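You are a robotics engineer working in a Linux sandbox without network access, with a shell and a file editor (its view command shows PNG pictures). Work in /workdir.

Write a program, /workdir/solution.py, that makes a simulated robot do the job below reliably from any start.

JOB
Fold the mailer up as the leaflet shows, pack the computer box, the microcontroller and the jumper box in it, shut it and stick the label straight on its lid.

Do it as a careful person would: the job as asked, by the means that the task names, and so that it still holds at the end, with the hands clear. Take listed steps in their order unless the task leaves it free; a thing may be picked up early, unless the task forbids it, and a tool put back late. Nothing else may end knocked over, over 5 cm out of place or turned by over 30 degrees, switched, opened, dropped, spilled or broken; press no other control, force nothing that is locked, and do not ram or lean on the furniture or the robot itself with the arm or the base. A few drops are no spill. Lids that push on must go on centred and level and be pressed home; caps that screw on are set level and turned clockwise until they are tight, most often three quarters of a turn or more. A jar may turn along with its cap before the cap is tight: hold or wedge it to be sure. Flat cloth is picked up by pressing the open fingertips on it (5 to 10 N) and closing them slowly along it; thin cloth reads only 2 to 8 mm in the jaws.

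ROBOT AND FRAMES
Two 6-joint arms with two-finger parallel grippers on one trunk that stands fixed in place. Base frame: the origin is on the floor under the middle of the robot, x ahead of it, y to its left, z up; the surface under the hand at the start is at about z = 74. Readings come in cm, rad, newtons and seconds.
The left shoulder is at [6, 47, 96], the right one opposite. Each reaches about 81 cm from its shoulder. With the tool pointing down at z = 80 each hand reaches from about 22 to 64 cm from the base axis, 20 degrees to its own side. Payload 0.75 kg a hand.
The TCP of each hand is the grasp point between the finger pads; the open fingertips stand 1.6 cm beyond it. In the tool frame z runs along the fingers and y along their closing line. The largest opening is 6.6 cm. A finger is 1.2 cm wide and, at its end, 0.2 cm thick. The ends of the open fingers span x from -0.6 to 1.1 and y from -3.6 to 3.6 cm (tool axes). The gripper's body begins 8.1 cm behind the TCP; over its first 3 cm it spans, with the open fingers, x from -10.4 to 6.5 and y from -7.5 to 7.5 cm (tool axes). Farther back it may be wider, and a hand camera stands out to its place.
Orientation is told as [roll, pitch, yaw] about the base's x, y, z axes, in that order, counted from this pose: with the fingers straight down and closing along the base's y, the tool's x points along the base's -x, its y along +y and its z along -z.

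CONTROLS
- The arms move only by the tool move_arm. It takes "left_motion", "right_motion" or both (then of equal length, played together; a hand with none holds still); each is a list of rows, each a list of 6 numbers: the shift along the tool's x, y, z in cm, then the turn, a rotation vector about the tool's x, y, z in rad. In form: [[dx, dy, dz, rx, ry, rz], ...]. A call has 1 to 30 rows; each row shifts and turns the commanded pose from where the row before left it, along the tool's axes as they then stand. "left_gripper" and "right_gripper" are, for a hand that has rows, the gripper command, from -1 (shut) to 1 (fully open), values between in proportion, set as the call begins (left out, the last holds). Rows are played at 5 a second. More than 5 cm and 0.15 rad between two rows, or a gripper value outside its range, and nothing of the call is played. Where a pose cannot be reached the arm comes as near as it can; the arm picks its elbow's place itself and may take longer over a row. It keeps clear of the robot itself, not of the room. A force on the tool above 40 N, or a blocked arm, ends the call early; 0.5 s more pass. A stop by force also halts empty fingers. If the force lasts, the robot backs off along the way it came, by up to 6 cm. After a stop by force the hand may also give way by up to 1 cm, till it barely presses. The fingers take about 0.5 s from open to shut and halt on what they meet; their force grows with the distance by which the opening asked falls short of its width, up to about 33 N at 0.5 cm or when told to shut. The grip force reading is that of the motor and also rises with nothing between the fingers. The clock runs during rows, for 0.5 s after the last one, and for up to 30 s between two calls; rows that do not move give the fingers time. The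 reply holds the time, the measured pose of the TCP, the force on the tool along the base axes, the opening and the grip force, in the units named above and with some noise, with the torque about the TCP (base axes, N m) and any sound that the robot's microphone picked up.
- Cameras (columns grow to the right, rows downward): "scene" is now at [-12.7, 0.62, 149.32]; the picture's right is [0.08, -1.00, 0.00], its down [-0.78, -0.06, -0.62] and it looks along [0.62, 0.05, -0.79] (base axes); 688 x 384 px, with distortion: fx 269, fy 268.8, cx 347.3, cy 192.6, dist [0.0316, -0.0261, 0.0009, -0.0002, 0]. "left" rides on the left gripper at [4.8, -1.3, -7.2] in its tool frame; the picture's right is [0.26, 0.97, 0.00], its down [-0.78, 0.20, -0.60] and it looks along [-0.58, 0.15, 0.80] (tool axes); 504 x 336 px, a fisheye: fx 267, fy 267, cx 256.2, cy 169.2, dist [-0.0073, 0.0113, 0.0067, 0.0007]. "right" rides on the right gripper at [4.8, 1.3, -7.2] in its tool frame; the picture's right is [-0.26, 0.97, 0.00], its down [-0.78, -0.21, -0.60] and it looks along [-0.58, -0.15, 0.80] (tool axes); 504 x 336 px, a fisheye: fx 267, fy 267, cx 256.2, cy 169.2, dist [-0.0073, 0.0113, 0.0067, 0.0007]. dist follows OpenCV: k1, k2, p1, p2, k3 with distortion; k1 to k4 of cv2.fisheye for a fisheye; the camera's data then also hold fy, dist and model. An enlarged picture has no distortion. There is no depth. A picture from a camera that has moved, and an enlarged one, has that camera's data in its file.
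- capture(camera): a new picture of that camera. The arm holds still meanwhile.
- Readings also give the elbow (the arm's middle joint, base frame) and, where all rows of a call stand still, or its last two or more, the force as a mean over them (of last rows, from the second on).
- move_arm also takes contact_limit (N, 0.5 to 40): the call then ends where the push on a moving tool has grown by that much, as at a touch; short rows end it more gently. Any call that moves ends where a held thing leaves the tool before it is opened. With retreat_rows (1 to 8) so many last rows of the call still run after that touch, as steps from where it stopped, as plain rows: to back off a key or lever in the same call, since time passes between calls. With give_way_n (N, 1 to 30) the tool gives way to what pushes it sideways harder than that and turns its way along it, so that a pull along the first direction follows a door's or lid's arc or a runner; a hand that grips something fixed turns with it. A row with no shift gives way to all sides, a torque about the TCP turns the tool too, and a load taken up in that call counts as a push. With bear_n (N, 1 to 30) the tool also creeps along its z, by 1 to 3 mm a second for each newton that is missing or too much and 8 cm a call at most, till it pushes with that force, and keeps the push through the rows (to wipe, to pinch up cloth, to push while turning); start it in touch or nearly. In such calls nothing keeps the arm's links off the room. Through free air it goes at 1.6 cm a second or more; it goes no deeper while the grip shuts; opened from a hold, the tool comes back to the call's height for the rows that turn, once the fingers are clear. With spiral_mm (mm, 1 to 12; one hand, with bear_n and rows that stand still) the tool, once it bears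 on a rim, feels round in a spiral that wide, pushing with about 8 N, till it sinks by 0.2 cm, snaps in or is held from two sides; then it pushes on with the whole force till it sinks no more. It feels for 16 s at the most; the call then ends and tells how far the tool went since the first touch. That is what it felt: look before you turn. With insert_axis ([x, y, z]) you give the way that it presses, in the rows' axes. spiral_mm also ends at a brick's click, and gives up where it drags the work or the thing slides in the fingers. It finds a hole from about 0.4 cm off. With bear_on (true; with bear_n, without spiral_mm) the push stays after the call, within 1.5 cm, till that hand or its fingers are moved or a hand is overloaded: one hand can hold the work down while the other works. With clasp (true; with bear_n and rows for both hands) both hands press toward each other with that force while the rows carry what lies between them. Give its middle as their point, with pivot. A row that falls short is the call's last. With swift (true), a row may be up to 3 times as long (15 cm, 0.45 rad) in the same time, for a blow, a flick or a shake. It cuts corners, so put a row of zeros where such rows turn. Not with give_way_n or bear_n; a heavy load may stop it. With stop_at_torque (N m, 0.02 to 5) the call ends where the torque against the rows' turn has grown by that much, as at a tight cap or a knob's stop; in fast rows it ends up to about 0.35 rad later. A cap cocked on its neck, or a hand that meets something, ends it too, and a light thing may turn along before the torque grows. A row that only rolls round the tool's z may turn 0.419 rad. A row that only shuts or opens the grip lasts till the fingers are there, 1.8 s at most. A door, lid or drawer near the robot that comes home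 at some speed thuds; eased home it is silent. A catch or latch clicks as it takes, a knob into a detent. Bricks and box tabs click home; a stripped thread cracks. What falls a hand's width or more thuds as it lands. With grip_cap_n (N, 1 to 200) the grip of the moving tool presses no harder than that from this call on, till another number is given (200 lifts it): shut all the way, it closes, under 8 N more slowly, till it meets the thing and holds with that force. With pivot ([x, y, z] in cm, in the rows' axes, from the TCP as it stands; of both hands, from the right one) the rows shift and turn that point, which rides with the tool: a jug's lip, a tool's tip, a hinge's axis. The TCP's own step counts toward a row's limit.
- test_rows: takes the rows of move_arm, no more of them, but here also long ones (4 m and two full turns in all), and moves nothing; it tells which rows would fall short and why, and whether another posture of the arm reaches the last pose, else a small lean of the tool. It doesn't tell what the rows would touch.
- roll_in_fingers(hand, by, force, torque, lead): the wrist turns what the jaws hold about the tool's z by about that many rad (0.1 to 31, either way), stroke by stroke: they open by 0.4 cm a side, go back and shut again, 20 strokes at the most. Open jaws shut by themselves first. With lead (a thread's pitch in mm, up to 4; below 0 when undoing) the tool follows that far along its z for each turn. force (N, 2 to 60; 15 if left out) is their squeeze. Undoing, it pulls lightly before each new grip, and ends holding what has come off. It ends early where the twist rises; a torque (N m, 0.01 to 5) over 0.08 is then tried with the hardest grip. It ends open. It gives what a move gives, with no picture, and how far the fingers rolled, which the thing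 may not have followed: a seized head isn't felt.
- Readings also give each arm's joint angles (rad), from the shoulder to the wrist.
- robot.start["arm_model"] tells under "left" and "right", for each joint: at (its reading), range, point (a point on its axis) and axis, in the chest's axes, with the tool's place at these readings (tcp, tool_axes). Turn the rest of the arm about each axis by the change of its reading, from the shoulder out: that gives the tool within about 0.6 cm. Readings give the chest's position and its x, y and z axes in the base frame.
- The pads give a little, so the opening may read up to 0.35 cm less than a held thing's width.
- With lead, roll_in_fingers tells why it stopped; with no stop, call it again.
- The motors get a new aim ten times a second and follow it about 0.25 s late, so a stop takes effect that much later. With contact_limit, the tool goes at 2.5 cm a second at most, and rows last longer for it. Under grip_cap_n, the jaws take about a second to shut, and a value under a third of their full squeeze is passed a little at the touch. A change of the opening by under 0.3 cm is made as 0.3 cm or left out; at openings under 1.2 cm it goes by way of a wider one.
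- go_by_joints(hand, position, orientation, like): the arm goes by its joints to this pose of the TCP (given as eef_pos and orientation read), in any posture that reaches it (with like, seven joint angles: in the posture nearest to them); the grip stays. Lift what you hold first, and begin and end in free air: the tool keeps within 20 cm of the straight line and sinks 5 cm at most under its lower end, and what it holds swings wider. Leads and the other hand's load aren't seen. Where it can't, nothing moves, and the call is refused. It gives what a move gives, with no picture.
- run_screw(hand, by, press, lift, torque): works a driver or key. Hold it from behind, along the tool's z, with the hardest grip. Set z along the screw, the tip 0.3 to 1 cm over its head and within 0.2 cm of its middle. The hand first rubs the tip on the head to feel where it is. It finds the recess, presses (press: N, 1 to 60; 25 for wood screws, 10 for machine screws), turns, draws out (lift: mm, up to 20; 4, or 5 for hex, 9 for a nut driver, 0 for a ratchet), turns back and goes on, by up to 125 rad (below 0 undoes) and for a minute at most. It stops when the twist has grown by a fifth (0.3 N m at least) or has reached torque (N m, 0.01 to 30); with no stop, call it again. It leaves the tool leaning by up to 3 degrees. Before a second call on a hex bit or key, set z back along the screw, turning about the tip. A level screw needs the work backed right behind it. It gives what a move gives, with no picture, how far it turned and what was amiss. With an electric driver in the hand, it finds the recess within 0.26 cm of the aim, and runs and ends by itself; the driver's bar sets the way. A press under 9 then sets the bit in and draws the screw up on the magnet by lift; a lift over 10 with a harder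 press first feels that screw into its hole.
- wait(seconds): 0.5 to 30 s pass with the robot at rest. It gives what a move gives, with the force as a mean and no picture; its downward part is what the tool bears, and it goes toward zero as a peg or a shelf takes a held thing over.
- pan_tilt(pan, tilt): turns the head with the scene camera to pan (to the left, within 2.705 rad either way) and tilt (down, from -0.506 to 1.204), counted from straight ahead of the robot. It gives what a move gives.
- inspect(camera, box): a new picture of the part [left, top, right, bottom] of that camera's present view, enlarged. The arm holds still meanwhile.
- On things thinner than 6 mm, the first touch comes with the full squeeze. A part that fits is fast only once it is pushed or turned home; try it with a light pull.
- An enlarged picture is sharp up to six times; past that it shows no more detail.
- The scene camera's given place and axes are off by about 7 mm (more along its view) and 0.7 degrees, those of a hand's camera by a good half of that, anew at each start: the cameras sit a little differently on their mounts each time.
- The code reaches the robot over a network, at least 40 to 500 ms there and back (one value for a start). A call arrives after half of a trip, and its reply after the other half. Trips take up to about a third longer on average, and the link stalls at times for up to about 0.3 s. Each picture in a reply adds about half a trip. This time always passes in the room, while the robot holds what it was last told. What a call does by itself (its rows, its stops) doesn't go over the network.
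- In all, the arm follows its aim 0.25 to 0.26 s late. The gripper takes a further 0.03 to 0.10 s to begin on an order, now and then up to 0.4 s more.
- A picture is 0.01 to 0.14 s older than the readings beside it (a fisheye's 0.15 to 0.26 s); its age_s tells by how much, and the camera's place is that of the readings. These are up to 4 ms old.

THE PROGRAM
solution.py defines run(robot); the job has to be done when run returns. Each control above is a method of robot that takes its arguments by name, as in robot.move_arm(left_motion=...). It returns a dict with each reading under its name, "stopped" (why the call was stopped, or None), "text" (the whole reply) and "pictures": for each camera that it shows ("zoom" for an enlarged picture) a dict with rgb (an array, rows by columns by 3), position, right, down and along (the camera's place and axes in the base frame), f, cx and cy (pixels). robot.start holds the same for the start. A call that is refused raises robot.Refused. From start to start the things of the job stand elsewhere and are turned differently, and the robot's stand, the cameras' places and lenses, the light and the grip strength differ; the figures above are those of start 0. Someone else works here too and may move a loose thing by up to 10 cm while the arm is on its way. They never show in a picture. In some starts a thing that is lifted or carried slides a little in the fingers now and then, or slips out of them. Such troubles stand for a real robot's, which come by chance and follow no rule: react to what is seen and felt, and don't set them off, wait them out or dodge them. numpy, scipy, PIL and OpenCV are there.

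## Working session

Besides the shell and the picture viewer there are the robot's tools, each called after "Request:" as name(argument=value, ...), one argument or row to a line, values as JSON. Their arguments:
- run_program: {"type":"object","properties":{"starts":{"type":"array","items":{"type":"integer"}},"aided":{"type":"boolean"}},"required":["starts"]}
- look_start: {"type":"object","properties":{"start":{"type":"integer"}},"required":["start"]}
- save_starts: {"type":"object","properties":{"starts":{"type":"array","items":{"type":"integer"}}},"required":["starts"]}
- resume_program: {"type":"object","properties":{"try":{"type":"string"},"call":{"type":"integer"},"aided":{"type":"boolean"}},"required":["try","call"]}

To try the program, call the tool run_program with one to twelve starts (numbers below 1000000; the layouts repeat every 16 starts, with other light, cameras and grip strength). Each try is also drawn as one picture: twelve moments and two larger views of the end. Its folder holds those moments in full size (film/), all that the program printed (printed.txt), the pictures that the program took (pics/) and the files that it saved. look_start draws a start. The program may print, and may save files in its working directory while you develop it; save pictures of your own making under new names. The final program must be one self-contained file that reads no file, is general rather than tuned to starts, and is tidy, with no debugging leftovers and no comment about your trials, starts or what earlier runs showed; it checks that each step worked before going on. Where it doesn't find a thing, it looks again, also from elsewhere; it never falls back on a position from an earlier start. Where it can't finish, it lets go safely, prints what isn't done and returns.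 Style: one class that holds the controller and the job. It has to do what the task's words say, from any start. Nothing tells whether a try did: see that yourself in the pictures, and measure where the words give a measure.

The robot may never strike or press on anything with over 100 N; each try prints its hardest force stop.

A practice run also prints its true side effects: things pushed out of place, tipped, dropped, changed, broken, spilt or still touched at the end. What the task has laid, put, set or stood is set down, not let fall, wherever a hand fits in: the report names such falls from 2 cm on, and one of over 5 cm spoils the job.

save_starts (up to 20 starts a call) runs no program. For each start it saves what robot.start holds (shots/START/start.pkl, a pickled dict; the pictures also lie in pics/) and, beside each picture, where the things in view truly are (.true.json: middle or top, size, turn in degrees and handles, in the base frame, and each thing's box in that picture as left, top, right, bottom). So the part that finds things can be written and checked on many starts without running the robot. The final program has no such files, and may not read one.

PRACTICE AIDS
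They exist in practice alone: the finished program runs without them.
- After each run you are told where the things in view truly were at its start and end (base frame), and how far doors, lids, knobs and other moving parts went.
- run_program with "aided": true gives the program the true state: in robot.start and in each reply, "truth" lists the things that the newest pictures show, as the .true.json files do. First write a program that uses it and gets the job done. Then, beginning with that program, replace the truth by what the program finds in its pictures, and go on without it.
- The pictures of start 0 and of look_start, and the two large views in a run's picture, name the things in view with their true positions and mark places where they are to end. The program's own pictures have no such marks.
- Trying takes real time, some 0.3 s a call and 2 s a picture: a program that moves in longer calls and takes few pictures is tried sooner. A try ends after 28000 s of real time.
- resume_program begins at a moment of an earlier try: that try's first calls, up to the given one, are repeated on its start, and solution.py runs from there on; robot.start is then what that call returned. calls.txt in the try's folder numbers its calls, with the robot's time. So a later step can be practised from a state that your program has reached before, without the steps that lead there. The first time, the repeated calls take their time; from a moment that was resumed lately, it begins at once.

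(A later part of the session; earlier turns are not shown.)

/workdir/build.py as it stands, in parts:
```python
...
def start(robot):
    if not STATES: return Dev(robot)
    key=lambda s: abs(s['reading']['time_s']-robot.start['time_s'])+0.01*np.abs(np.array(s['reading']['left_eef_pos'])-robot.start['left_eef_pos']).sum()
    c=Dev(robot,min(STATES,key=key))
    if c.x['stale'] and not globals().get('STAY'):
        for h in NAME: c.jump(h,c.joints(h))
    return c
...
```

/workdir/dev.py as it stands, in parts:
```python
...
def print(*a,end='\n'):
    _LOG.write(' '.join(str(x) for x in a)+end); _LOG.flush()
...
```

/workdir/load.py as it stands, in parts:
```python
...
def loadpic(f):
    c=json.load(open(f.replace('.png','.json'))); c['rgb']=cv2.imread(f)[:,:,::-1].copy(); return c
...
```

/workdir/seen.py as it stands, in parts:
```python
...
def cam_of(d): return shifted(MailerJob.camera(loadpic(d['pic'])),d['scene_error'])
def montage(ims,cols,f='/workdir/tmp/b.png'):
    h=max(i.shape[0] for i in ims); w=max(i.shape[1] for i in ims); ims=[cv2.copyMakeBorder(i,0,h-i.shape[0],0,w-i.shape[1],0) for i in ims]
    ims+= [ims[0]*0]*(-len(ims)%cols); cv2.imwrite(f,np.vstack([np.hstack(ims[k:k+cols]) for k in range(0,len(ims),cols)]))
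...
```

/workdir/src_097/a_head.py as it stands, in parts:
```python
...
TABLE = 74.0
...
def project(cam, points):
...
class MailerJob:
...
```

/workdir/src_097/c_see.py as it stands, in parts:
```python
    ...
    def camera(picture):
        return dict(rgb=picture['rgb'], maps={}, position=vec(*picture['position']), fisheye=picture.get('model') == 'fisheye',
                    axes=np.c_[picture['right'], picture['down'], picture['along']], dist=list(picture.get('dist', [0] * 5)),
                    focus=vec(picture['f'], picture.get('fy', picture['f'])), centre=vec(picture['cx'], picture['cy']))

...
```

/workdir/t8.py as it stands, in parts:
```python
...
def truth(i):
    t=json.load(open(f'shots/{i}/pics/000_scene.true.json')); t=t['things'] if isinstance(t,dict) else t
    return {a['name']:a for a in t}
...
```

```bash
cd /workdir && cat t24.py; cat src/d_survey.py; cat dev.py | head -120; cat exp.py
```

```text
# dry run of the whole job with ideal arms and perfect sight
from fake import *
from t8 import setup
from multiprocessing import Pool
class Dry(Fake):
    robot=types.SimpleNamespace(Refused=ZeroDivisionError)
    def calibrate(s): pass
    def find(s,name): s.things[name]=s.true[name]; return s.true[name]
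    def find_strip(s): pass
    def locate(s,d=None):
        for p in d or {}: s.angles.setdefault(p,0)
    def settle(s,d=None,slack=1):
        s.place=s.place+s.rng.uniform(-1,1,3)*vec(.6,.6,2)*(s.n>0)
        super().settle(d,slack)
    def hand_view(s,h): return None
    troubles=(Setback,)
    def fit_thing(s,cam,name,pose): return 1,pose
    def look_for(s,cam,name,last=None): return 1,last
    def is_packed(s,n): return n in s.inside
    def see_held_label(s): return True
    def label_is_on(s): return True
    def see_lid(s): s.travel(LEFT, s.way((0, 20, 11), lean(-90, 28, 0)), 6.6)
    def fit_shape(s,cam,kind,shape,start,*a): return start,0.5
    def choose(s,h,options,*a,**k):
        i=super().choose(h,options,*a,**k)
        if 'hold_wall' in s.where()+'<'+sys._getframe(2).f_code.co_name: s.notes.append(f'reach: hold_wall option {i}')
        return i
    def carry(s,name,target,side=0,height=8,entry=0):
        s.held=SIZES[name][1]-0.1; super().carry(name,target,side,height,entry); s.held=0.3; s.true[name]=target
        if height==8: s.inside.add(name)
    def drag_clear(s,name,target,side):
        plan=s.plan_drag(name,target,side); src=s.things[name]; s.notes.append(f'reach: drag {name} from {src.round(1)} mailer {s.place.round(1)} label {s.things["label"].round(1)} plan {plan and (plan[0],(plan[1][3][0]-plan[1][2][0]).round(1))}')
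        super().drag_clear(name,target,side); s.true[name]=src+np.r_[plan[1][3][0]-plan[1][2][0],0]
    def move_aside(s,name):
        a=s.true[name]; super().move_aside(name); s.notes.append(f'reach: park {name} {a[[0,1,3]].round(1)} -> {s.true[name][[0,1,3]].round(1)}')
    def persist(s,step,*a):
        try: step(*a)
        except Setback as e: s.notes.append(f'SETBACK {step.__name__} {a} {e}')
def one(i):
    c=Dry(); c.rng=np.random.default_rng(i); c.packed=set(); c.offset={h:c.rng.normal(0,1,6)*[.01,.01,.01,.04,.03,.05] for h in NAME}; T=setup(c,i%16); c.true=dict(c.things); c.angles={}; c.inside=set(); c.table={}; c.lim=1.0
    m=T['mailer']; c.place=vec(*m['centre'][:2],(m['yaw']+270)%360-180); L=c.things['label']; c.strip=(L[1]-8,L[1]+51)
    t=time.time(); c.run(); return f'{i}: calls {c.n} rows {c.rows} {time.time()-t:.0f}s\n   '+'\n   '.join(dict.fromkeys(n for n in c.notes if 'SETBACK' in n or 'reach' in n or 'jump' in n or re.search(r"'(feeder|label)', (-|0\.[0-7])",n) and 'label:' not in n and 'peel' not in n or min([float(v) for v in re.findall(r", (-?\d+\.\d)\)",n)])<-0.75))
if __name__=='__main__':
    with Pool(2) as p: print(*p.map(one,map(int,sys.argv[1:])),sep='\n')

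    # ---- getting to know the scene ----

    def blank_view(self, place):
        corners = [(x, y, 0) for x in (-14, 31) for y in (-25, 25)]
        return self.scene_view(self.to_world(corners, place))

    def find_blank(self):
        """The flat blank's place and an enlarged picture of it."""
        for pan, tilt in ((0, 0.9), (0.25, 0.8), (-0.25, 1.0)):
            self.aim_head(pan, tilt)
            rough = self.search_blank(shifted(self.scene, self.scene_error))
            if rough is not None:
                view = self.blank_view(rough)
                place = self.fit_blank(view, rough)
                if place is not None:
                    return place, view
        raise Setback('the flat mailer was not found')

    def calibrate(self):
        """Look at the flat blank from several postures and work out where hands and cameras truly are."""
        views = [((0, 13, 14), 0, 0, 0), ((0, 18, 12), -95, 45, -90), ((2, 18, 12), -95, 45, 0), ((4, 14, 14), -90, 15, 90),
                 ((2, 15, 13), -60, 25, 0), ((2, 15, 14), -15, 30, 0)]
        for _ in range(3):
            for h in NAME:
                self.jump(h)
            self.scene_error = np.zeros(6)
            self.place, scene = self.find_blank()
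            middle, shots = vec(max(self.place[0], 32), np.clip(self.place[1], -8, 8), TABLE), []
            for point, azimuth, tilt, roll in views:
                axes = {h: lean(azimuth * h, tilt, roll * h) for h in NAME}
                targets = {h: self.posture(h, middle + vec(1, h, 1) * point - axes[h] @ TIP, axes[h]) for h in NAME}
                targets = {h: [q] for h, q in targets.items() if q is not None}
                self.swing(targets, rest=1)
                for h in targets:
                    picture = self.call('capture', camera=NAME[h])['pictures'][NAME[h]]
                    shots.append((h, self.joints(h) - self.offset[h], self.camera(picture)))
            if self.solve_calibration(scene, shots) > 0.7:
                return
        raise Setback('the hands could not be calibrated on the blank')

    def find_strip(self):
        """How far the free part of the table reaches: right to the mat and left to the card frames."""
        cam, (x, y) = self.wide_view(), GRID.transpose(2, 0, 1)
        known = np.zeros(x.shape, np.uint8)
        for outline in [self.to_world(BLANK)] + self.footprints():
            cv2.fillPoly(known, [np.int32(2 * (outline[:, :2] - GRID[0, 0]))[:, ::-1]], 1)
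        beside = (self.top_view(cam, self.tint(cam, 'card')[1], 0) > 0.9) & (cv2.dilate(known, np.ones((7, 7))) == 0)
        beside &= (x > 28) & (x < 53)
        green = self.top_view(cam, self.tint(cam, 'mat')[0], 0.6) > TINTS['mat'][1]
        brown = self.top_view(cam, self.tint(cam, 'card')[0], 1.5) > 0.3 * self.card_levels[0] + 0.7 * self.card_levels[1]
        right = y[0, ((green & beside).sum(0) > 6) & (y[0] < self.place[1] - 15)]
        left = y[0, ((brown & beside).sum(0) > 4) & (y[0] > self.place[1] + 15)]
        self.strip = right.max(initial=-69) + 0.5, left.min(initial=69) - 0.5

    def fit_thing(self, cam, name, pose):
        """The share of a thing's outline that agrees with a picture, and its exact pose near a rough one."""
        values, share = self.fit_shape(cam, name, lambda v: [corners(name, vec(v[0], v[1], pose[2], v[2]))],
                                       pose[[0, 1, 3]], vec(2, 2, 20), (1.2, 0.6, 0.3, 0.2), 0.25)
        return share, vec(values[0], values[1], pose[2], values[2])

    def search_thing(self, cam, name, height):
        """A thing's rough pose on the free part of the table, or None."""
        tint, lit = (self.top_view(cam, image, height + SIZES[name][2] * 0.7) for image in self.tint(cam, name))
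        x, y = GRID.transpose(2, 0, 1)
        allowed = (x > 14) & (x < 74) & (y > self.strip[0] - 6) & (y < self.strip[1] + 12)
        if name == 'label':
            allowed &= (x < 60) & (y < self.place[1] - 10)
            vote = np.interp(tint, np.percentile(tint[allowed], [10, 99.5]), [-1, 1])
        else:
            vote = np.clip((tint - TINTS[name][1]) / 0.04, -1, 1) * lit - 0.7 * (1 - lit)
            vote[self.top_view(cam, self.tint(cam, 'mat')[0], 0.6) > 0.09 + 0.05 * (name == 'jumper box')] = -1
        yaws = range(-130, -49, 5) if name == 'label' else range(-90, 90, 9)
        score, place = self.search(np.where(allowed, vote, -1), corners(name, np.zeros(4))[:4, :2], yaws, 2)
        return vec(place[0], place[1], TABLE + height, place[2]) if score > (0.47 if name == 'label' else 0.3) else None

    def views(self):
        """Pictures of the table: from the head with the hands out of its way, then from each hand."""
        for out in (37, 45):
            for h in NAME:
                self.park(h, out)
            yield self.wide_view()
        for h in NAME:
            self.travel(h, (vec(38, self.place[1] + 19 * h, TABLE + 27), lean(0, 25, 180)), 6.6)
            yield self.hand_view(h)
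            self.park(h)

    def look_for(self, cam, name, last=None):
        """The best fit of a thing, where it was last seen or where its colour shows in a picture: the share and the pose."""
        share, pose = 0, last
        for guess in (last, self.search_thing(cam, name, SIZES['feeder'][2] if name == 'label' else 0)):
            if guess is not None and share < 0.9:
                fit = self.fit_thing(cam if cam['fisheye'] else self.scene_view(corners(name, guess), 4), name, guess)
                share, pose = max((share, pose), fit, key=lambda found: found[0])
        if last is not None:
            pose = pose + (0, 0, 0, 180 * round((last[3] - pose[3]) / 180))
        return share, pose

    def find(self, name):
        """Find one of the goods, or the label and with it its feeder."""
        share, pose = 0, None
        for cam in self.views():
            share, pose = max((share, pose), self.look_for(cam, name, self.things.get(name)), key=lambda fit: fit[0])
            if share > 0.7:
                break
        if share < 0.55:
            raise Setback(f'the {name} was not found')
        self.things[name] = pose
        if name == 'label':
            self.things['feeder'] = vec(pose[0] - 6 * sind(pose[3]), pose[1] + 6 * cosd(pose[3]), TABLE, pose[3] + 90)
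        return pose

    def overlap(self, cam, vote, place, angles, slack=0):
        """How well the mailer's shape covers what looks like card when shifted by up to `slack` cells, and that shift."""
        mask = np.zeros(vote.shape, np.float32)
        for slab in slabs(angles):
            hull = cv2.convexHull(np.int32(4 * project(cam, self.to_world(slab, place)) - 6))
            cv2.fillConvexPoly(mask, hull, 1, shift=4)
        shape = 1.5 * mask - 0.5 * cv2.dilate(mask, np.ones((7, 7)))
        score = cv2.matchTemplate(cv2.copyMakeBorder(vote, *[slack] * 4, cv2.BORDER_CONSTANT), shape, cv2.TM_CCORR)
        return score.max(), 4 * (vec(*np.unravel_index(score.argmax(), score.shape)[::-1]) - slack)

    def fit_mailer(self, cam, doubtful):
        """The part-folded mailer's place and crease angles in a picture, and the share of its outline that agrees."""
        (brown, lit), (grey, card) = self.tint(cam, 'card'), self.card_levels
        vote = np.float32(np.clip(4 * (brown - grey) / (card - grey) - 2, -1, 1) * lit)
        vote = cv2.resize(vote, None, fx=0.25, fy=0.25, interpolation=cv2.INTER_AREA)
        place, angles = self.place, dict(self.angles)
        for turns in (range(-24, 25, 4), range(-3, 4, 2)):
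            tries = [(*self.overlap(cam, vote, place + (0, 0, turn), angles, 24), turn) for turn in turns]
            _, shift, turn = max(tries, key=lambda found: found[0])
            origin, *ends = project(cam, self.to_world((0, 0, 3), place) + np.eye(3)[[2, 0, 1]] * [1, 1, 0])
            place = place + (*np.linalg.solve((ends - origin).T, shift), turn)
            for panel, (low, high) in doubtful.items():
                angles[panel] = max(np.linspace(low, high, 1 + int((high - low) / 5)), key=lambda angle: self.overlap(
                    cam, vote, place, {**angles, panel: angle})[0] - 0.05 * abs(angle - self.angles.get(panel, 0)))
        upright = [panel for panel in (('wall', BACK), ('wall', FRONT)) if angles.get(panel, 0) > 50]
        fluted = [panel for panel in FLUTED if ('wall', FRONT) in upright and panel in {('wall', FRONT), *doubtful}]
        tall = upright[:1]
        if self.is_locked(LEFT) and self.is_locked(RIGHT):
            tall = ['lid'] if angles.get('lid', 0) < 30 else []
        loose = [panel for panel in dict.fromkeys([*doubtful, *tall]) if panel not in fluted]

        def shape(v):
            return [self.to_world(slab, v[:3]) for slab in slabs({**angles, **dict(zip(loose, v[3:]))})]

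        if ('wall', FRONT) in upright:
            angles['wall', FRONT] = max(angles['wall', FRONT], 75)
        values, share = self.fit_shape(cam, 'card', shape, [*place, *(angles.get(panel, 0) for panel in loose)],
                                       vec(2, 2, 8, *[3] * len(loose)), (1.2, 0.6, 0.3), 0.6)
        angles.update({panel: value for panel, value in zip(loose, values[3:]) if abs(value - angles.get(panel, 0)) < 20})
        for panel in fluted:
            tries = range(50, 101) if panel[0] == 'wall' else range(-40, 115, 2)
            score, angle = max((self.fluting(cam, values[:3], {**angles, panel: a}, panel), a) for a in tries)
            angles[panel] = angle if score > 0.05 else self.angles.get(panel, 0)
        return values[:3], angles, share

    def fluting(self, cam, place, angles, panel):
        """How plainly the dashes of cut corrugated card show where a panel's upper edge would lie."""
        edge = np.array(FLUTED[panel])
        line = np.concatenate([np.linspace(a, b, int(10 * np.linalg.norm(b - a))) for a, b in zip(edge, edge[1:])])
        points = self.to_world(folded(panel, np.c_[line, np.full(len(line), CARD / 2)], angles), place)
        light = np.array([sample(cam['maps']['light'], project(cam, points + (shift, 0, 0))) for shift in (-0.08, 0, 0.08)])
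        return np.minimum(np.abs(light[:, 4:] - light[:, :-4]) / (light[:, 4:] + light[:, :-4] + 60), 0.12).mean(1).max()

    def is_locked(self, h):
        return self.angles.get(('top', h), 0) > 75

    def locate(self, doubtful=None):
        """See where the mailer is now. Creases named with a range of angles are looked for all over that range."""
        for margin, enough in ((3, 0.55), (11, 1), (4, 0.5), (16, 1), (4, 0.42)):
            view = self.scene_view(self.to_world(np.concatenate(slabs(self.angles))), margin)
            place, angles, share = self.fit_mailer(view, doubtful or {})
            moved = np.linalg.norm(place[:2] - self.place[:2])
            if share > 0.4 or margin > 10:
                self.place = place
            if share > enough and moved < 4:
                self.angles = angles
                return
        raise Setback('the mailer was lost from sight')

import pickle, json, builtins, sys, traceback, time
np.set_printoptions(precision=2, suppress=True, linewidth=200)
_LOG=open('log.txt','a')
TELL=('draw_ear','fold_ear','raise_side','right_wall','roll_side','fold_wing','crease_tuck','shut_lid')
def print(*a,end='\n'):
    _LOG.write(' '.join(str(x) for x in a)+end); _LOG.flush()
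class Dev(MailerJob):
    watch=()
    def __init__(s,robot,state=None):
        s.n=0; s.T={}; s.x={}
        if state is None: super().__init__(robot)
        else:
            s.angles={}; s.things={}; s.clicks=0; s.packed=set()
            s.__dict__.update(state); s.strip=tuple(s.strip[:2]); s.robot=robot; s.troubles=Setback,robot.Refused; s.reading={**state['reading'],**robot.start}
        s.take(s.reading)
    def take(s,o):
        t=o.get('truth')
        if t:
            for a in (t['things'] if isinstance(t,dict) else t): s.T[a['name']]=dict(a,n=s.n)
    def call(s,control,**k):
        if s.n>=s.x.get('limit',9999): s.mark('limit'); raise KeyboardInterrupt
        o=super().call(control,**k); s.n+=1; s.take(o)
        if control in('move_arm','wait'):
            odd=[l for l in o['text'].split('\n') if not l.startswith(('time_s','left_','right_','chest','head','left joints allow','right joints allow','truth','stops so far'))]
            if odd and control=='move_arm': print('   NOTE',s.n,s.where(),[l[:110] for l in odd],*([(s.force(h),s.joints(h),s.pose(h)[0]) for h in NAME if NAME[h]+'_motion' in k] if o['stopped'] or 'out of reach' in o['text'] else []))
        return o
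    def where(s):
        f=sys._getframe(); out=[]
        while f:
            if f.f_code.co_name not in('where','call','move','run_paths','swing','run','<module>','lean_on') and f.f_locals.get('self') is s: out.append(f'{f.f_code.co_name}:{f.f_lineno}')
            f=f.f_back
        return '<'.join(out[:2])
    def move(s,ways,*a,**k):
        w0={h:s.width(h) for h in ways}; r=super().move(ways,*a,**k); w=s.where()
        if w.startswith('roll_side') and k.get('turn')==0.25:
            for h in ways: print(f'   rock {NAME[h]} {w0[h]} -> {s.width(h)} F',s.force(h).round(0),'tip',s.tip(h).round(1),'q5',s.joints(h)[4].round(2))
        if w.split(':')[0] in s.watch:
            for h,x in ways.items(): s.peek(w.split('<')[0],h,(x[-1] if isinstance(x,list) else x)[3])
        return r
    def glide(s,h,*a,**k):
        r=super().glide(h,*a,**k)
        if 'roll_side' in s.watch: s.peek('roll_glide',h,TIP)
        return r
    def peek(s,w,h,by):
        s.scene_view(s.to_world(np.array((3,0,9))+np.array([(23,23,0),(-23,-23,0),(23,-23,0),(-23,23,0)])*[0.55,1,1])); tp,ta=s.true_state()
        keys=[('outer',h),('top',h),('inner',h)] if w.startswith(('roll','seat')) else [('top',h),('inner',h),('ear',1,1),('ear',-1,1)] if w[:5]=='prise' else ['lid','tuck',('wing',1),('wing',-1)] if w[:4] in('shut','crea','pres') else []
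        p,R=s.pose(h); f=lambda v:' '.join(f'{x:.1f}' for x in v)
        print(f'   w[{s.n}] {w} {NAME[h][0]} tip {f(s.tip(h,by))} d {f(p-s.forward(h,s.goal[h][0])[0])} F {" ".join(f"{x:.0f}" for x in s.force(h))} w{s.width(h)} |',*[round(ta[k]) if k in ta else '?' for k in keys],'| M',tp is not None and f(tp+s.gauge-s.place))
    def mark(s,tag=''):
        d={k:v for k,v in s.__dict__.items() if k not in('robot','watch','troubles')}
        d['reading']={k:v for k,v in s.reading.items() if k not in('pictures','truth')}
        if d['scene']: d['scene']={k:(np.zeros_like(v) if k=='rgb' else v) for k,v in d['scene'].items() if k!='maps'}|{'maps':{}}
        pickle.dump(d,open(f'state_{s.n}.pkl','wb')); print(f'== mark {s.n} {tag} t={s.reading["time_s"]}')
    def show(s,tag='',hands=(1,-1),by=TIP):
        t=f'[{s.n}] {tag}'
        for h in hands:
            p,R=s.pose(h); t+=f' | {NAME[h][0]} tip{s.tip(h,by).round(1)} d{(p-s.forward(h,s.goal[h][0])[0]).round(1)} F{s.force(h).round(0)} w{s.width(h)}'
        print(t)
    def tell(s,tag=''):
        m=s.T.get('mailer')
        if m: print(f'      {tag} M',m['centre'][:2],(m['yaw']+270)%360-180,m.get('tilt') or '',{k[7:].replace('left ','L').replace('right ','R').replace(' wall',''):round(v['now']) for k,v in s.T.items() if 'now' in v and v['n']>=s.n and abs(v['now']-s.x.get(k,0))>1.4})
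        s.x.update({k:v['now'] for k,v in s.T.items() if 'now' in v and abs(v['now']-s.x.get(k,0))>1.4})
    def look(s,p=(3,0,3),r=20,tag=''):
        v=s.scene_view(s.to_world(np.array(p)+np.array([(r,r,0),(-r,-r,0),(r,-r,0),(-r,r,0)])*[0.55,1,1])); s.tell(tag); return v
    def true_place(s,tag=''):
        s.look((3,0,3),22,tag); m=s.T['mailer']; s.place=vec(*m['centre'][:2],(m['yaw']+270)%360-180)
    def true_things(s):
        for k in ITEMS+['label']:
            a=s.T[k]; s.things[k]=vec(*a['centre'][:2],a['foot_top_z'][0],a['yaw'])
        x,y,z,yaw=s.things['label']; yaw=yaw%180-90; s.things['feeder']=vec(x+6*cosd(yaw),y+6*sind(yaw),TABLE,yaw)
    # full-flow logging
    gauge=np.zeros(3)
    def true_state(s):
        ang={}
        for p in PANELS:
            if p=='base': continue
            if p=='lid': k='lid'
            elif p=='tuck': k='tuck flap'
            elif p[0]=='wall': k=('back' if p[1]==1 else 'front')+' wall'
            elif p[0]=='ear': k=NAME[p[2]]+(' back' if p[1]==1 else ' front')+' ear'
            else: k=NAME[p[1]]+' '+dict(outer='outer wall',inner='inner wall',top='wall top',wing='lid wing')[p[0]]
            a=s.T.get('mailer '+k)
            if a and a['n']>=s.n: ang[p]=a['now']
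        m=s.T.get('mailer')
        return (vec(*m['centre'][:2],(m['yaw']+270)%360-180) if m and m['n']>=s.n else None),ang
    @staticmethod
    def short(p): return p if isinstance(p,str) else p[0][:3]+''.join({1:'B',-1:'F'}[v] if (p[0] in('wall','ear') and i==0) else {1:'L',-1:'R'}[v] for i,v in enumerate(p[1:]))
    def keep(s,kind,**d):
        with open('seen.pkl','ab') as f: pickle.dump(dict(d,kind=kind,n=s.n,scene_error=s.scene_error,levels=s.card_levels,T={k:v for k,v in s.T.items() if v['n']>=s.n}),f)
    def fit_mailer(s,cam,doubtful):
        t0=time.process_time(); place,angles,share=super().fit_mailer(cam,doubtful); tp,ta=s.true_state()
        s.keep('mailer',place=s.place,angles=dict(s.angles),doubtful=doubtful,tp=tp,ta=ta)
        bad={s.short(p):(round(angles.get(p,0)),round(v)) for p,v in ta.items() if p in doubtful or abs(v-angles.get(p,0))>7}
        err=None if tp is None else (place-tp).round(1)
        print(f'  [{s.n}] locate {place.round(1)} err {err} share {share:.2f}',' '.join(f'{k}:{a}/{b}' for k,(a,b) in bad.items()))
        if tp is not None:
            if (np.abs(err-s.gauge)>(0.6,0.6,2.5)).any() or share<0.55: print('     BAD place')
            for p in doubtful:
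                if p in ta and abs(ta[p]-angles[p])>15: print('     BAD angle',s.short(p))
        return place,angles,share
    def fit_thing(s,cam,name,pose,*a):
        share,r=super().fit_thing(cam,name,pose,*a); t=s.T.get(name); t=t if t and t['n']>=s.n else None
        s.keep('thing',name=name,pose=pose,cam={k:v for k,v in cam.items() if k not in('rgb','maps')})
        err=None if not t else vec(*(r[:2]-t['centre'][:2]),(r[3]-t['yaw']+90)%180-90).round(1)
        print(f'  [{s.n}] {name} {"hand" if cam["fisheye"] else "scene"} {r[[0,1,3]].round(1)} share {share:.2f} err {err}')
        return share,r
    def is_packed(s,name):
        r=super().is_packed(name); t=s.T.get(name); s.keep('packed',name=name,place=s.place)
        print(f'  [{s.n}] packed {name} {r}',t and t['n']>=s.n and (s.to_mailer(t['centre']).round(1),round(t['yaw']-s.place[2]),t['tilt'])); return r
    def see_lid(s):
        s.keep('lid0',place=s.place,angles=dict(s.angles)); super().see_lid(); tp,ta=s.true_state(); print(f'  [{s.n}] see_lid',s.angles['lid'],'true',ta.get('lid'),ta.get('tuck'))
    def see_held_label(s):
        s.keep('held0',pose=s.pose(RIGHT)); r=super().see_held_label(); t=s.T.get('label'); s.keep('held',pose=s.pose(RIGHT))
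        print(f'  [{s.n}] held label {r}',s.label_grip.round(2),t and (s.to_mailer(t['centre']).round(2),round(t['yaw']+90-s.place[2],1),t['tilt'],t['n'])); return r
    def solve_calibration(s,*a):
        r=super().solve_calibration(*a); m=s.T.get('mailer'); s.gauge=s.place-vec(*m['centre'][:2],(m['yaw']+270)%360-180) if m else np.zeros(3); print(f'  [{s.n}] calibration {r:.2f}',s.place.round(1),m and (m['centre'][:2],(m['yaw']+270)%360-180)); return r
    def pin(s,h,options,*a,**k):
        super().pin(h,options,*a,**k)
        if 'hold_wall' in s.where(): print(f'  [{s.n}] hold_wall tip',s.tip(h).round(2),s.force(h))
STAY=True
@guarded
def run(c):
    h=RIGHT; c.place=vec(34.3,5.5,-5.5); c.watch=('seat_side',)
    c.anchor(RIGHT); c.goal[LEFT]=c.joints(LEFT),-14*UP; c.command[LEFT]=c.order(LEFT,*c.goal[LEFT]); c.show('start')
    def astride(z, force=0, tilt=0):
        return c.way((-1, 8.5 * h, z), lean(-90 * h, tilt, -90 * h) @ about('y', -25), -force * UP, vec(0.35, 0, 1.5))
    c.angles.update({('outer', h): 90, ('top', h): 90, ('inner', h): 90})
    for tilt in (0, 8, 16):
        ok=c.move({h: [astride(z, 0, tilt) for z in (c.tip(h)[2], 8.5)]}); c.show(f'lift {tilt} {ok}'); c.look()
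        if ok: break
    c.seat_side(h); c.park(h); c.look(); c.unpin(-h, OVER_RIM); c.look()
```

```bash
cd /workdir && cat src/c_see.py | sed -n 1,110p; cat fake.py; cat t8.py | head -30
```

```text
    # ---- pictures ----

    @staticmethod
    def camera(picture):
        return dict(rgb=picture['rgb'], maps={}, position=vec(*picture['position']), fisheye=picture.get('model') == 'fisheye',
                    axes=np.c_[picture['right'], picture['down'], picture['along']], dist=list(picture.get('dist', [0] * 5)),
                    focus=vec(picture['f'], picture.get('fy', picture['f'])), centre=vec(picture['cx'], picture['cy']))

    def corrected(self, h, q, cam, offset, mount):
        """A hand's camera, moved from where it is read to where the joint offsets and its mount truly put it."""
        (p, R, _, _), (p2, R2, _, _) = self.forward(h, q), self.forward(h, q + offset)
        cam = shifted(cam, np.r_[R @ mount[:3], R @ mount[3:]])
        return shifted(cam, np.r_[p2 - p, rotvec(R2 @ R.T)], p)

    def hand_view(self, h):
        cam = self.camera(self.call('capture', camera=NAME[h])['pictures'][NAME[h]])
        return self.corrected(h, self.joints(h) - self.offset[h], cam, self.offset[h], self.mount[h])

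    def aim_head(self, pan, tilt):
        self.call('pan_tilt', pan=pan, tilt=tilt)
        self.scene = self.camera(self.call('capture', camera='scene')['pictures']['scene'])

    def wide_view(self):
        return shifted(self.camera(self.call('capture', camera='scene')['pictures']['scene']), self.scene_error)

    def scene_view(self, points, margin=0):
        """An enlarged scene picture that holds all these points, with a margin round them."""
        points = np.concatenate([points + vec(x, y, 0) * margin for x in (-1, 1) for y in (-1, 1)])
        pixels, size = project(self.scene, points), vec(*self.scene['rgb'].shape[1::-1])
        half = size / 2 * np.clip((np.ptp(pixels, axis=0) / size).max(), 1 / 6, 1)
        middle = np.clip((pixels.min(0) + pixels.max(0)) / 2, half, size - half)
        box = [int(v) for v in np.r_[middle - half, middle + half]]
        return shifted(self.camera(self.call('inspect', camera='scene', box=box)['pictures']['zoom']), self.scene_error)

    @staticmethod
    def tint(cam, kind):
        """How much of a thing's colour each pixel has, and which pixels are too bright to show a hand."""
        maps = cam['maps']
        if not maps:
            maps['rgb'] = cv2.GaussianBlur(cam['rgb'].astype(np.float32), (0, 0), 0.8)
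            maps['light'] = maps['rgb'].sum(2)
            maps['lit'] = (maps['light'] > 0.3 * np.percentile(maps['light'], 75)).astype(np.float32)
        if kind == 'label':
            return cv2.morphologyEx(maps['rgb'].min(2), cv2.MORPH_CLOSE, np.ones((5, 5))) / 400, np.ones_like(maps['lit'])
        if kind not in maps:
            maps[kind] = maps['rgb'] @ np.float32(TINTS[kind][0]) / (maps['light'] + 30)
        return maps[kind], maps['lit']

    def edges(self, cam, kind, pixels, across, reach):
        """Where a colour ends on lines across an expected edge: the pixels, which were found and which were in plain view."""
        tint, lit = self.tint(cam, kind)
        steps = np.arange(-round(reach) - 3, round(reach) + 3.1, 0.5)
        line = pixels[:, None] + across[:, None] * steps[:, None]
        value, lit = sample(tint, line), sample(lit, line) > 0.5
        drop = (value[:, :-8] + value[:, 2:-6] - value[:, 6:-2] - value[:, 8:]) / 2 * lit[:, 8:] * lit[:, :-8]
        best, inside = drop.argmax(1), ((pixels > 4) & (pixels < vec(*tint.shape[::-1]) - 4)).all(1)
        found = inside & (drop.max(1) > 0.04) & (best > 0) & (best < drop.shape[1] - 1)
        return pixels + across * steps[best + 4][:, None], found, inside & lit.all(1)

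    @staticmethod
    def silhouette(cam, parts, step):
        """Points on the outline that convex parts have together, as weights on their corners; and the outline's direction."""
        points = np.concatenate(parts)
        seen = (points - cam['position']) @ cam['axes']
        flat, pick, rows, hulls, first = seen[:, :2] / seen[:, 2:], np.eye(len(points)), [], [], 0
        for part in parts:
            hull = first + cv2.convexHull(np.float32(1000 * flat[first:first + len(part)]), returnPoints=False).ravel()
            hulls.append((flat[hull], flat[np.roll(hull, -1)] - flat[hull]))
            first += len(part)
            for a, b in zip(hull, np.roll(hull, -1)):
                count = int(np.linalg.norm(points[a] - points[b]) / step)
                rows += [((1 - t) * pick[a] + t * pick[b], pick[b] - pick[a]) for t in (np.arange(count) + 0.5) / max(count, 1)]
        weights, along = map(np.array, zip(*rows))
        at, out = (weights @ seen)[:, :2] / (weights @ seen)[:, 2:], (along @ flat)[:, ::-1] * [1, -1]
        probe = at + out / (np.linalg.norm(out, axis=1)[:, None] + 1e-9) * 0.4 / seen[:, 2].mean()
        free = np.ones(len(at), bool)
        for start, side in hulls:
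            free &= (((probe[:, None] - start) * side[:, ::-1] * [-1, 1]).sum(2) < 0).any(1)
        return weights[free], along[free]

    def fit_shape(self, cam, kind, shape, start, spread, reaches, step=0.4):
        """Fit the values of which `shape` makes convex parts to where a colour ends; also gives the share that agrees."""
        values = start = np.array(start, float)
        for reach in reaches:
            parts = shape(values)
            weights, along = self.silhouette(cam, parts, step)
            points = np.concatenate(parts)
            scale = cam['focus'][0] / np.linalg.norm(points.mean(0) - cam['position'])
            pixels = project(cam, weights @ points)
            across = (project(cam, (weights + 0.01 * along) @ points) - pixels)[:, ::-1] * [1, -1]
            across /= np.linalg.norm(across, axis=1)[:, None] + 1e-9
            target, found, visible = self.edges(cam, kind, pixels, across, max(2, reach * scale))
            if found.sum() < 12:
                return values, 0
            trust = 1 / (1 + np.maximum(0, (weights @ points)[found, 2] - points[:, 2].min() - RIM) / 4)

            def misses(v):
                off = ((project(cam, weights[found] @ np.concatenate(shape(v))) - target[found]) * across[found]).sum(1)
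                return np.r_[trust * off * 10 / scale, (v - start) / spread]

            fit = least_squares(misses, values, loss='cauchy', f_scale=max(1, 3 * reach), x_scale=spread, max_nfev=6)
            values = fit.x
        return values, (np.abs(fit.fun[:len(trust)]) < 1.8).sum() / max((visible | found).sum(), 0.4 * len(found))

    @staticmethod
    def top_view(cam, image, height):
        """A picture as from straight above, true for what lies at this height over the table."""
        pixels = project(cam, np.c_[GRID.reshape(-1, 2), np.full(GRID[..., 0].size, TABLE + height)])
        inside = ((pixels > 0) & (pixels < image.shape[::-1])).all(1)
# offline dry run: ideal arms, reports tight spots
from load import *
class Fake(MailerJob):
    lim=0.8; card=False; quiet=False
    def __init__(s,run='062_start3',n=294):
        s.__dict__.update(pickle.load(open(f'/workdir/runs/{run}/state_{n}.pkl','rb'))); s.w={1:0,-1:0}; s.strip=(-69,69); s.label_grip=vec(*LABEL_GRIP); s.n=0; s.rows=0; s.notes=[]; s.held=0.3
        s.reading['stopped']=None
    def joints(s,h): return s.goal[h][0]
    def width(s,h): return s.w[h]
    def force(s,h): return -s.goal[h][1]
    def anchor(s,h): pass
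    def call(s,control,**k): s.n+=1; return {}
    def where(s):
        f=sys._getframe(); out=[]
        while f:
            if f.f_code.co_name not in('where','call','move','run_paths','swing','run','<module>','lean_on','glide') and f.f_locals.get('self') is s: out.append(f'{f.f_code.co_name}:{f.f_lineno}')
            f=f.f_back
        return '<'.join(out[:2])
    def run_paths(s,paths,grip=None,carrying=False,**o):
        w=s.where()
        for h,g in (grip or {}).items(): s.w[h]=g or (s.held if 'grip_cap_n' in o else 0)
        if 'roll_side' in w and o.get('grip_cap_n')==200: s.clicks+=2
        for h,path in paths.items():
            s.n+=1+len(path)//31; s.rows+=len(path); card=s.card or w.startswith('travel')
            sol=s.solids(h); N=['deck','table']+list(s.things)+['mat','cells','case','frames']+list(map(str,PANELS))+['hand']*12; P=s.hand_points(s.w[h]); G=[]
            Q=np.array([s.goal[h][0]]+[q for q,_ in path]); jump=np.abs(np.diff(Q,axis=0)).max()
            for q,push in path[::2]+path[-1:]:
                g=s.gaps(h,q,P,sol); p,R,_,_=s.forward(h,q); p2,R2=s.order(h,q,push); qq=s.inverse(h,p2,R2,q)
                if qq is None: s.notes.append(f'{w} h{h} command out of reach')
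                else: g[0]=s.gaps(h,qq,P,[c[:1] for c in sol])[0]-1.2
                g[1]+=1.6
                if not w.startswith('travel'): g[6+len(s.things):6+len(s.things)+len(PANELS)]=s.gaps(h,q,P[P[:,2]<-5],sol)[6+len(s.things):6+len(s.things)+len(PANELS)] if s.card else 9
                G.append(g)
            g=np.min(G,0); bad=[(N[i],round(float(g[i]),1)) for i in np.argsort(g)[:3] if g[i]<s.lim and not(N[i] in ITEMS and g[i]>-1.0 and ('carry' in w or 'pin' in w))]
            if bad or jump>0.35: s.notes.append(f'{w} h{h} {bad}'+(f' jump {jump:.2f}' if jump>0.35 else ''))
            s.goal[h]=path[-1]
        return True
    def jump(s,h,q=None): s.goal[h]=s.posture(h,vec(30,30*h,100),DOWN) if q is None else q,np.zeros(3)
    def report(s,tag=''):
        print(f'-- {tag} calls {s.n} rows {s.rows}',*dict.fromkeys(s.notes),sep='\n   '); s.notes=[]
from load import *
import pickle
def truth(i):
    t=json.load(open(f'shots/{i}/pics/000_scene.true.json')); t=t['things'] if isinstance(t,dict) else t
    return {a['name']:a for a in t}
def setup(J,i):
    T=truth(i); J.things={}
    for k in ITEMS+['label']:
        if k in T: a=T[k]; J.things[k]=vec(*a['centre'][:2],a['foot_top_z'][0],a['yaw'])
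    x,y,z,yaw=J.things['label']; yaw=yaw%180-90; J.things['feeder']=vec(x+6*cosd(yaw),y+6*sind(yaw),TABLE,yaw)
    return T
if __name__=='__main__':
  J=job('062_start3',294); print(J.angles,J.things)
  for i in range(16):
    T=setup(J,i); f=J.things['feeder']; J.place=vec(33.3,np.clip(f[1]+6+19,-4,6),-5); out=[]
    for k in ITEMS:
        if k not in J.things: out.append(k+' unseen'); continue
        t=time.time(); tg=vec(*J.to_world(SLOTS[k]),J.place[2])
        try:
            h,flip,R=J.plan_carry(k,tg); src=J.things.pop(k)
            cl=J.clearance(h,[J.spot(vec(*tg[:2],tg[2]+up),about('z',tg[3])@R) for up in (.6,8)],SIZES[k][1]+.8,True)
            out.append(f'{k[:4]} {src[[0,1,3]].round(0)} h{h} f{flip} z{R[:,2].round(2)} c{cl:.1f} {time.time()-t:.1f}s')
        except Setback as e: out.append(f'{e} {J.things[k]}')
        J.things[k]=tg
    print(i,*out,sep=' | ')
```

```bash
cd /workdir && cat load.py; cat seen.py | head -30; cat > t40.py <<'E'
from load import *
from t8 import truth
ims=[]
for i in range(16):
    st=pickle.load(open(f'shots/{i}/start.pkl','rb')); cam=MailerJob.camera(st['pictures']['scene']); T=truth(i)
    xs=np.arange(100,35,-0.25); ys=np.arange(75,-75,-0.25)
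    G=np.stack(np.meshgrid(xs,ys,indexing='ij'),-1)
    px=project(cam,np.c_[G.reshape(-1,2),np.full(G[...,0].size,TABLE)]).reshape(G.shape).astype(np.float32)
    im=cv2.remap(cam['rgb'][...,::-1].copy(),px[...,0],px[...,1],cv2.INTER_LINEAR)
    L=T['label']['centre']
    for dx in (10,20,30):
        r=int((100-L[0]-dx)*4); cv2.line(im,(0,r),(600,r),(0,0,255) if dx==20 else (255,0,0),1)
    for dy in (0,50):
        c=int((75-L[1]-dy)*4); cv2.line(im,(c,0),(c,300),(0,200,0),1)
    cv2.putText(im,f'{i} L {L[0]:.0f} {L[1]:.0f}',(3,14),0,0.5,(0,255,0),1); ims.append(im)
ims+= [np.zeros_like(im)]*2
cv2.imwrite('tmp/b.png',np.vstack([np.hstack(ims[i:i+3]) for i in range(0,18,3)]))
E
python3 t40.py
```

```text
import glob,re,ast,pickle,time,sys,types,json
exec(''.join(open(f).read() for f in sorted(glob.glob('/workdir/src/[a-y]_*.py'))))
np.set_printoptions(precision=2,suppress=True,linewidth=200)
def loadpic(f):
    c=json.load(open(f.replace('.png','.json'))); c['rgb']=cv2.imread(f)[:,:,::-1].copy(); return c
def job(run,n):
    J=MailerJob.__new__(MailerJob); J.__dict__.update(pickle.load(open(f'/workdir/runs/{run}/state_{n}.pkl','rb'))); return J
from load import *
import os
def seen(run):
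    out=[]
    with open(f'/workdir/runs/{run}/seen.pkl','rb') as f:
        while True:
            try: out.append(pickle.load(f))
            except EOFError: break
    calls=[l.split() for l in open(f'/workdir/runs/{run}/calls.txt')]
    pics=sorted(glob.glob(f'/workdir/runs/{run}/pics/*.png')); pics=[p for p in pics if '/000_' not in p]
    shots=[int(c[0]) for c in calls if c[3] in('capture','inspect')]
    m=dict(zip(shots[-len(pics):],pics))
    for d in out: d['pic']=m.get(d['n']); d['run']=run
    return out
def cam_of(d): return shifted(MailerJob.camera(loadpic(d['pic'])),d['scene_error'])
def montage(ims,cols,f='/workdir/tmp/b.png'):
    h=max(i.shape[0] for i in ims); w=max(i.shape[1] for i in ims); ims=[cv2.copyMakeBorder(i,0,h-i.shape[0],0,w-i.shape[1],0) for i in ims]
    ims+= [ims[0]*0]*(-len(ims)%cols); cv2.imwrite(f,np.vstack([np.hstack(ims[k:k+cols]) for k in range(0,len(ims),cols)]))
def pic(run,n,crop=(130,560)):
    d=[d for d in seen(run) if d['n']==n][0]; im=cv2.imread(d['pic'])[:,crop[0]:crop[1]].copy(); cv2.putText(im,f'{run} {n}',(3,14),0,0.5,(0,255,0),1); return im
if __name__=='__main__':
    a=sys.argv[1:]; ims=[]
    for x in a:
        if 'start' in x: run=x
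        else: ims.append(pic(run,int(x)))
    montage(ims,3)
```

View /workdir/tmp/b.png

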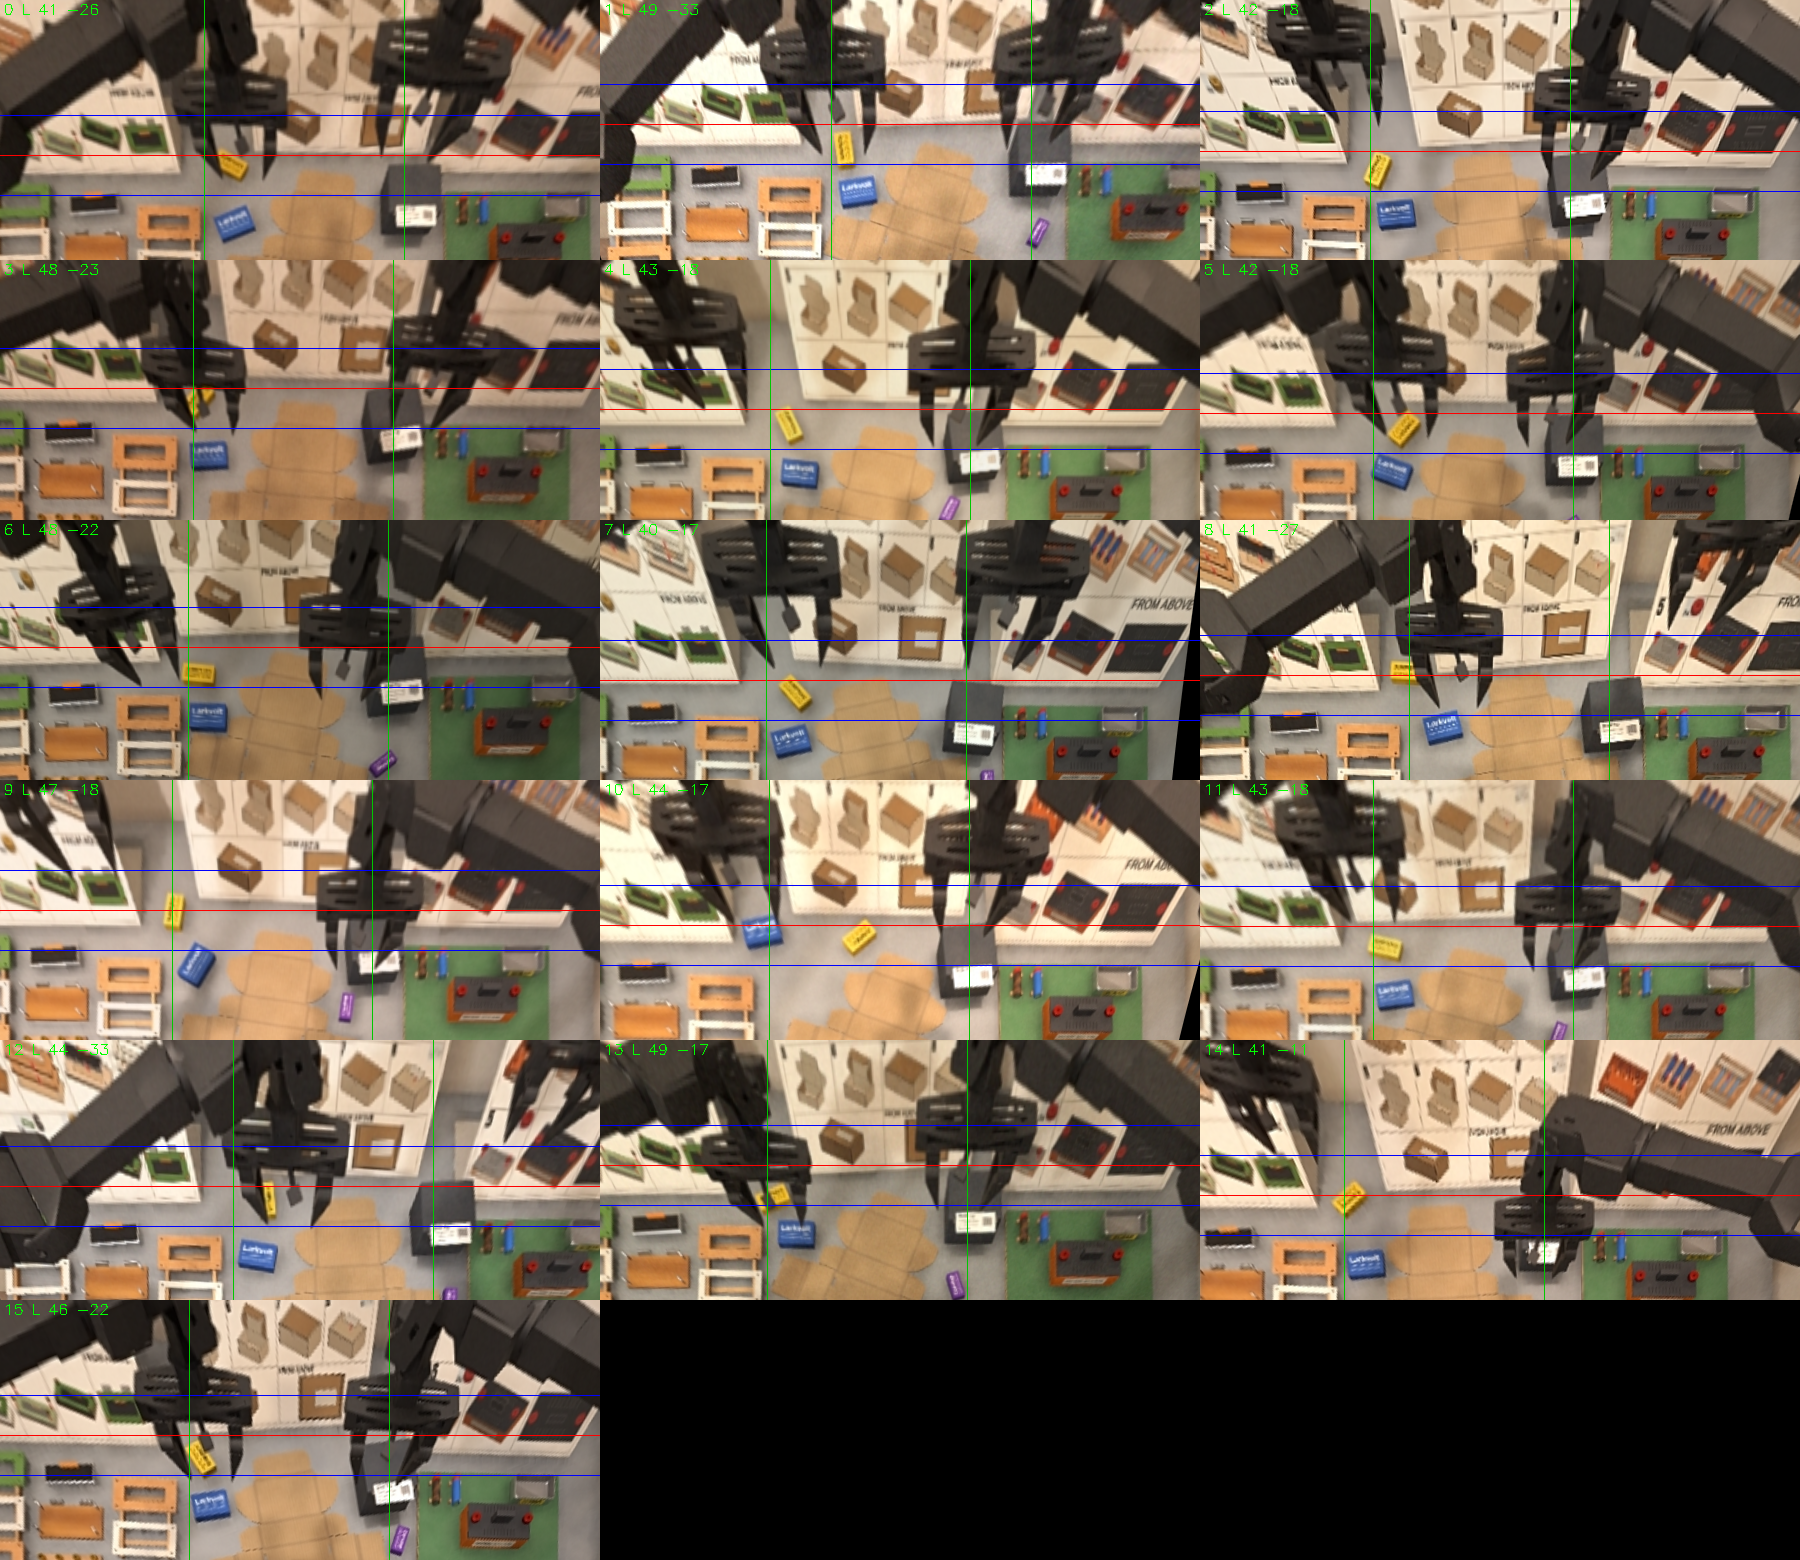

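```bash
cd /workdir && cat > t41.py <<'E'
from load import *
from t8 import truth
import os
ims=[]
runs={}
for r in sorted(glob.glob('runs/09[0-7]_start*')):
    s=int(r.split('start')[1])
    f=sorted(glob.glob(r+'/pics/0[34]?_scene.png'))
    if f: runs[s%16]=f[-1]
print(runs)
for i in sorted(runs):
    cam=MailerJob.camera(loadpic(runs[i])); T=truth(i)
    xs=np.arange(80,45,-0.2); ys=np.arange(65,-55,-0.2)
    G=np.stack(np.meshgrid(xs,ys,indexing='ij'),-1)
    px=project(cam,np.c_[G.reshape(-1,2),np.full(G[...,0].size,TABLE)]).reshape(G.shape).astype(np.float32)
    im=cv2.remap(cam['rgb'][...,::-1].copy(),px[...,0],px[...,1],cv2.INTER_LINEAR)
    L=T['label']['centre']
    for dx in (15,20):
        r=int((80-L[0]-dx)*5); cv2.line(im,(0,r),(600,r),(0,0,255) if dx==20 else (255,0,0),1)
    for dy in (0,55):
        c=int((65-L[1]-dy)*5); cv2.line(im,(c,0),(c,300),(0,200,0),1)
    cv2.putText(im,f'{i} L {L[0]:.0f} {L[1]:.0f}',(3,14),0,0.5,(0,255,0),1); ims.append(im)
ims+= [np.zeros_like(im)]*(-len(ims)%3)
cv2.imwrite('tmp/b.png',np.vstack([np.hstack(ims[i:i+3]) for i in range(0,len(ims),3)]))
cam=MailerJob.camera(loadpic('runs/097_start108/pics/431_scene.png'))
def ray(px):
    d=cv2.undistortPoints(np.float64([[px]]),np.array([[cam['focus'][0],0,cam['centre'][0]],[0,cam['focus'][1],cam['centre'][1]],[0,0,1]]),np.array(cam['dist']))[0,0]
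    return cam['axes']@np.r_[d,1]
def at(px,z): r=ray(px); return cam['position']+r*(z-cam['position'][2])/r[2]
bl,br=at((309,152),74),at((430,153.5),74); print(bl,br,np.linalg.norm(bl-br))
for z in (90,95,100,105): a,b=at((306,55),z),at((442,57),z); print(z,a,b,np.linalg.norm(a-b))
print('left',at((270,165),74),[at((262,66),z) for z in (95,100,105)])
E
python3 t41.py
```

```text
{4: 'runs/097_start116/pics/040_scene.png', 5: 'runs/097_start117/pics/039_scene.png', 6: 'runs/097_start118/pics/039_scene.png', 7: 'runs/097_start119/pics/039_scene.png', 8: 'runs/095_start8/pics/040_scene.png', 9: 'runs/090_start105/pics/039_scene.png', 10: 'runs/095_start106/pics/039_scene.png', 11: 'runs/095_start107/pics/039_scene.png', 0: 'runs/097_start112/pics/039_scene.png', 1: 'runs/097_start113/pics/039_scene.png', 2: 'runs/097_start114/pics/048_scene.png', 3: 'runs/097_start115/pics/039_scene.png', 14: 'runs/097_start110/pics/042_scene.png', 13: 'runs/097_start109/pics/039_scene.png', 12: 'runs/097_start108/pics/040_scene.png', 15: 'runs/097_start111/pics/039_scene.png'}
[65.39 13.31 74.  ] [ 64.59 -28.84  74.  ] 42.15058696205338
90 [101.44  15.58  90.  ] [ 99.8  -35.79  90.  ] 51.404950204205754
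95 [91.83 14.27 95.  ] [ 90.33 -32.78  95.  ] 47.07574772785359
100 [ 82.23  12.96 100.  ] [ 80.86 -29.77 100.  ] 42.7465452515014
105 [ 72.62  11.64 105.  ] [ 71.39 -26.75 105.  ] 38.41734277514923
left [59.14 25.94 74.  ] [array([84.53, 28.33, 95.  ]), array([ 75.6 ,  25.72, 100.  ]), array([ 66.66,  23.12, 105.  ])]
```

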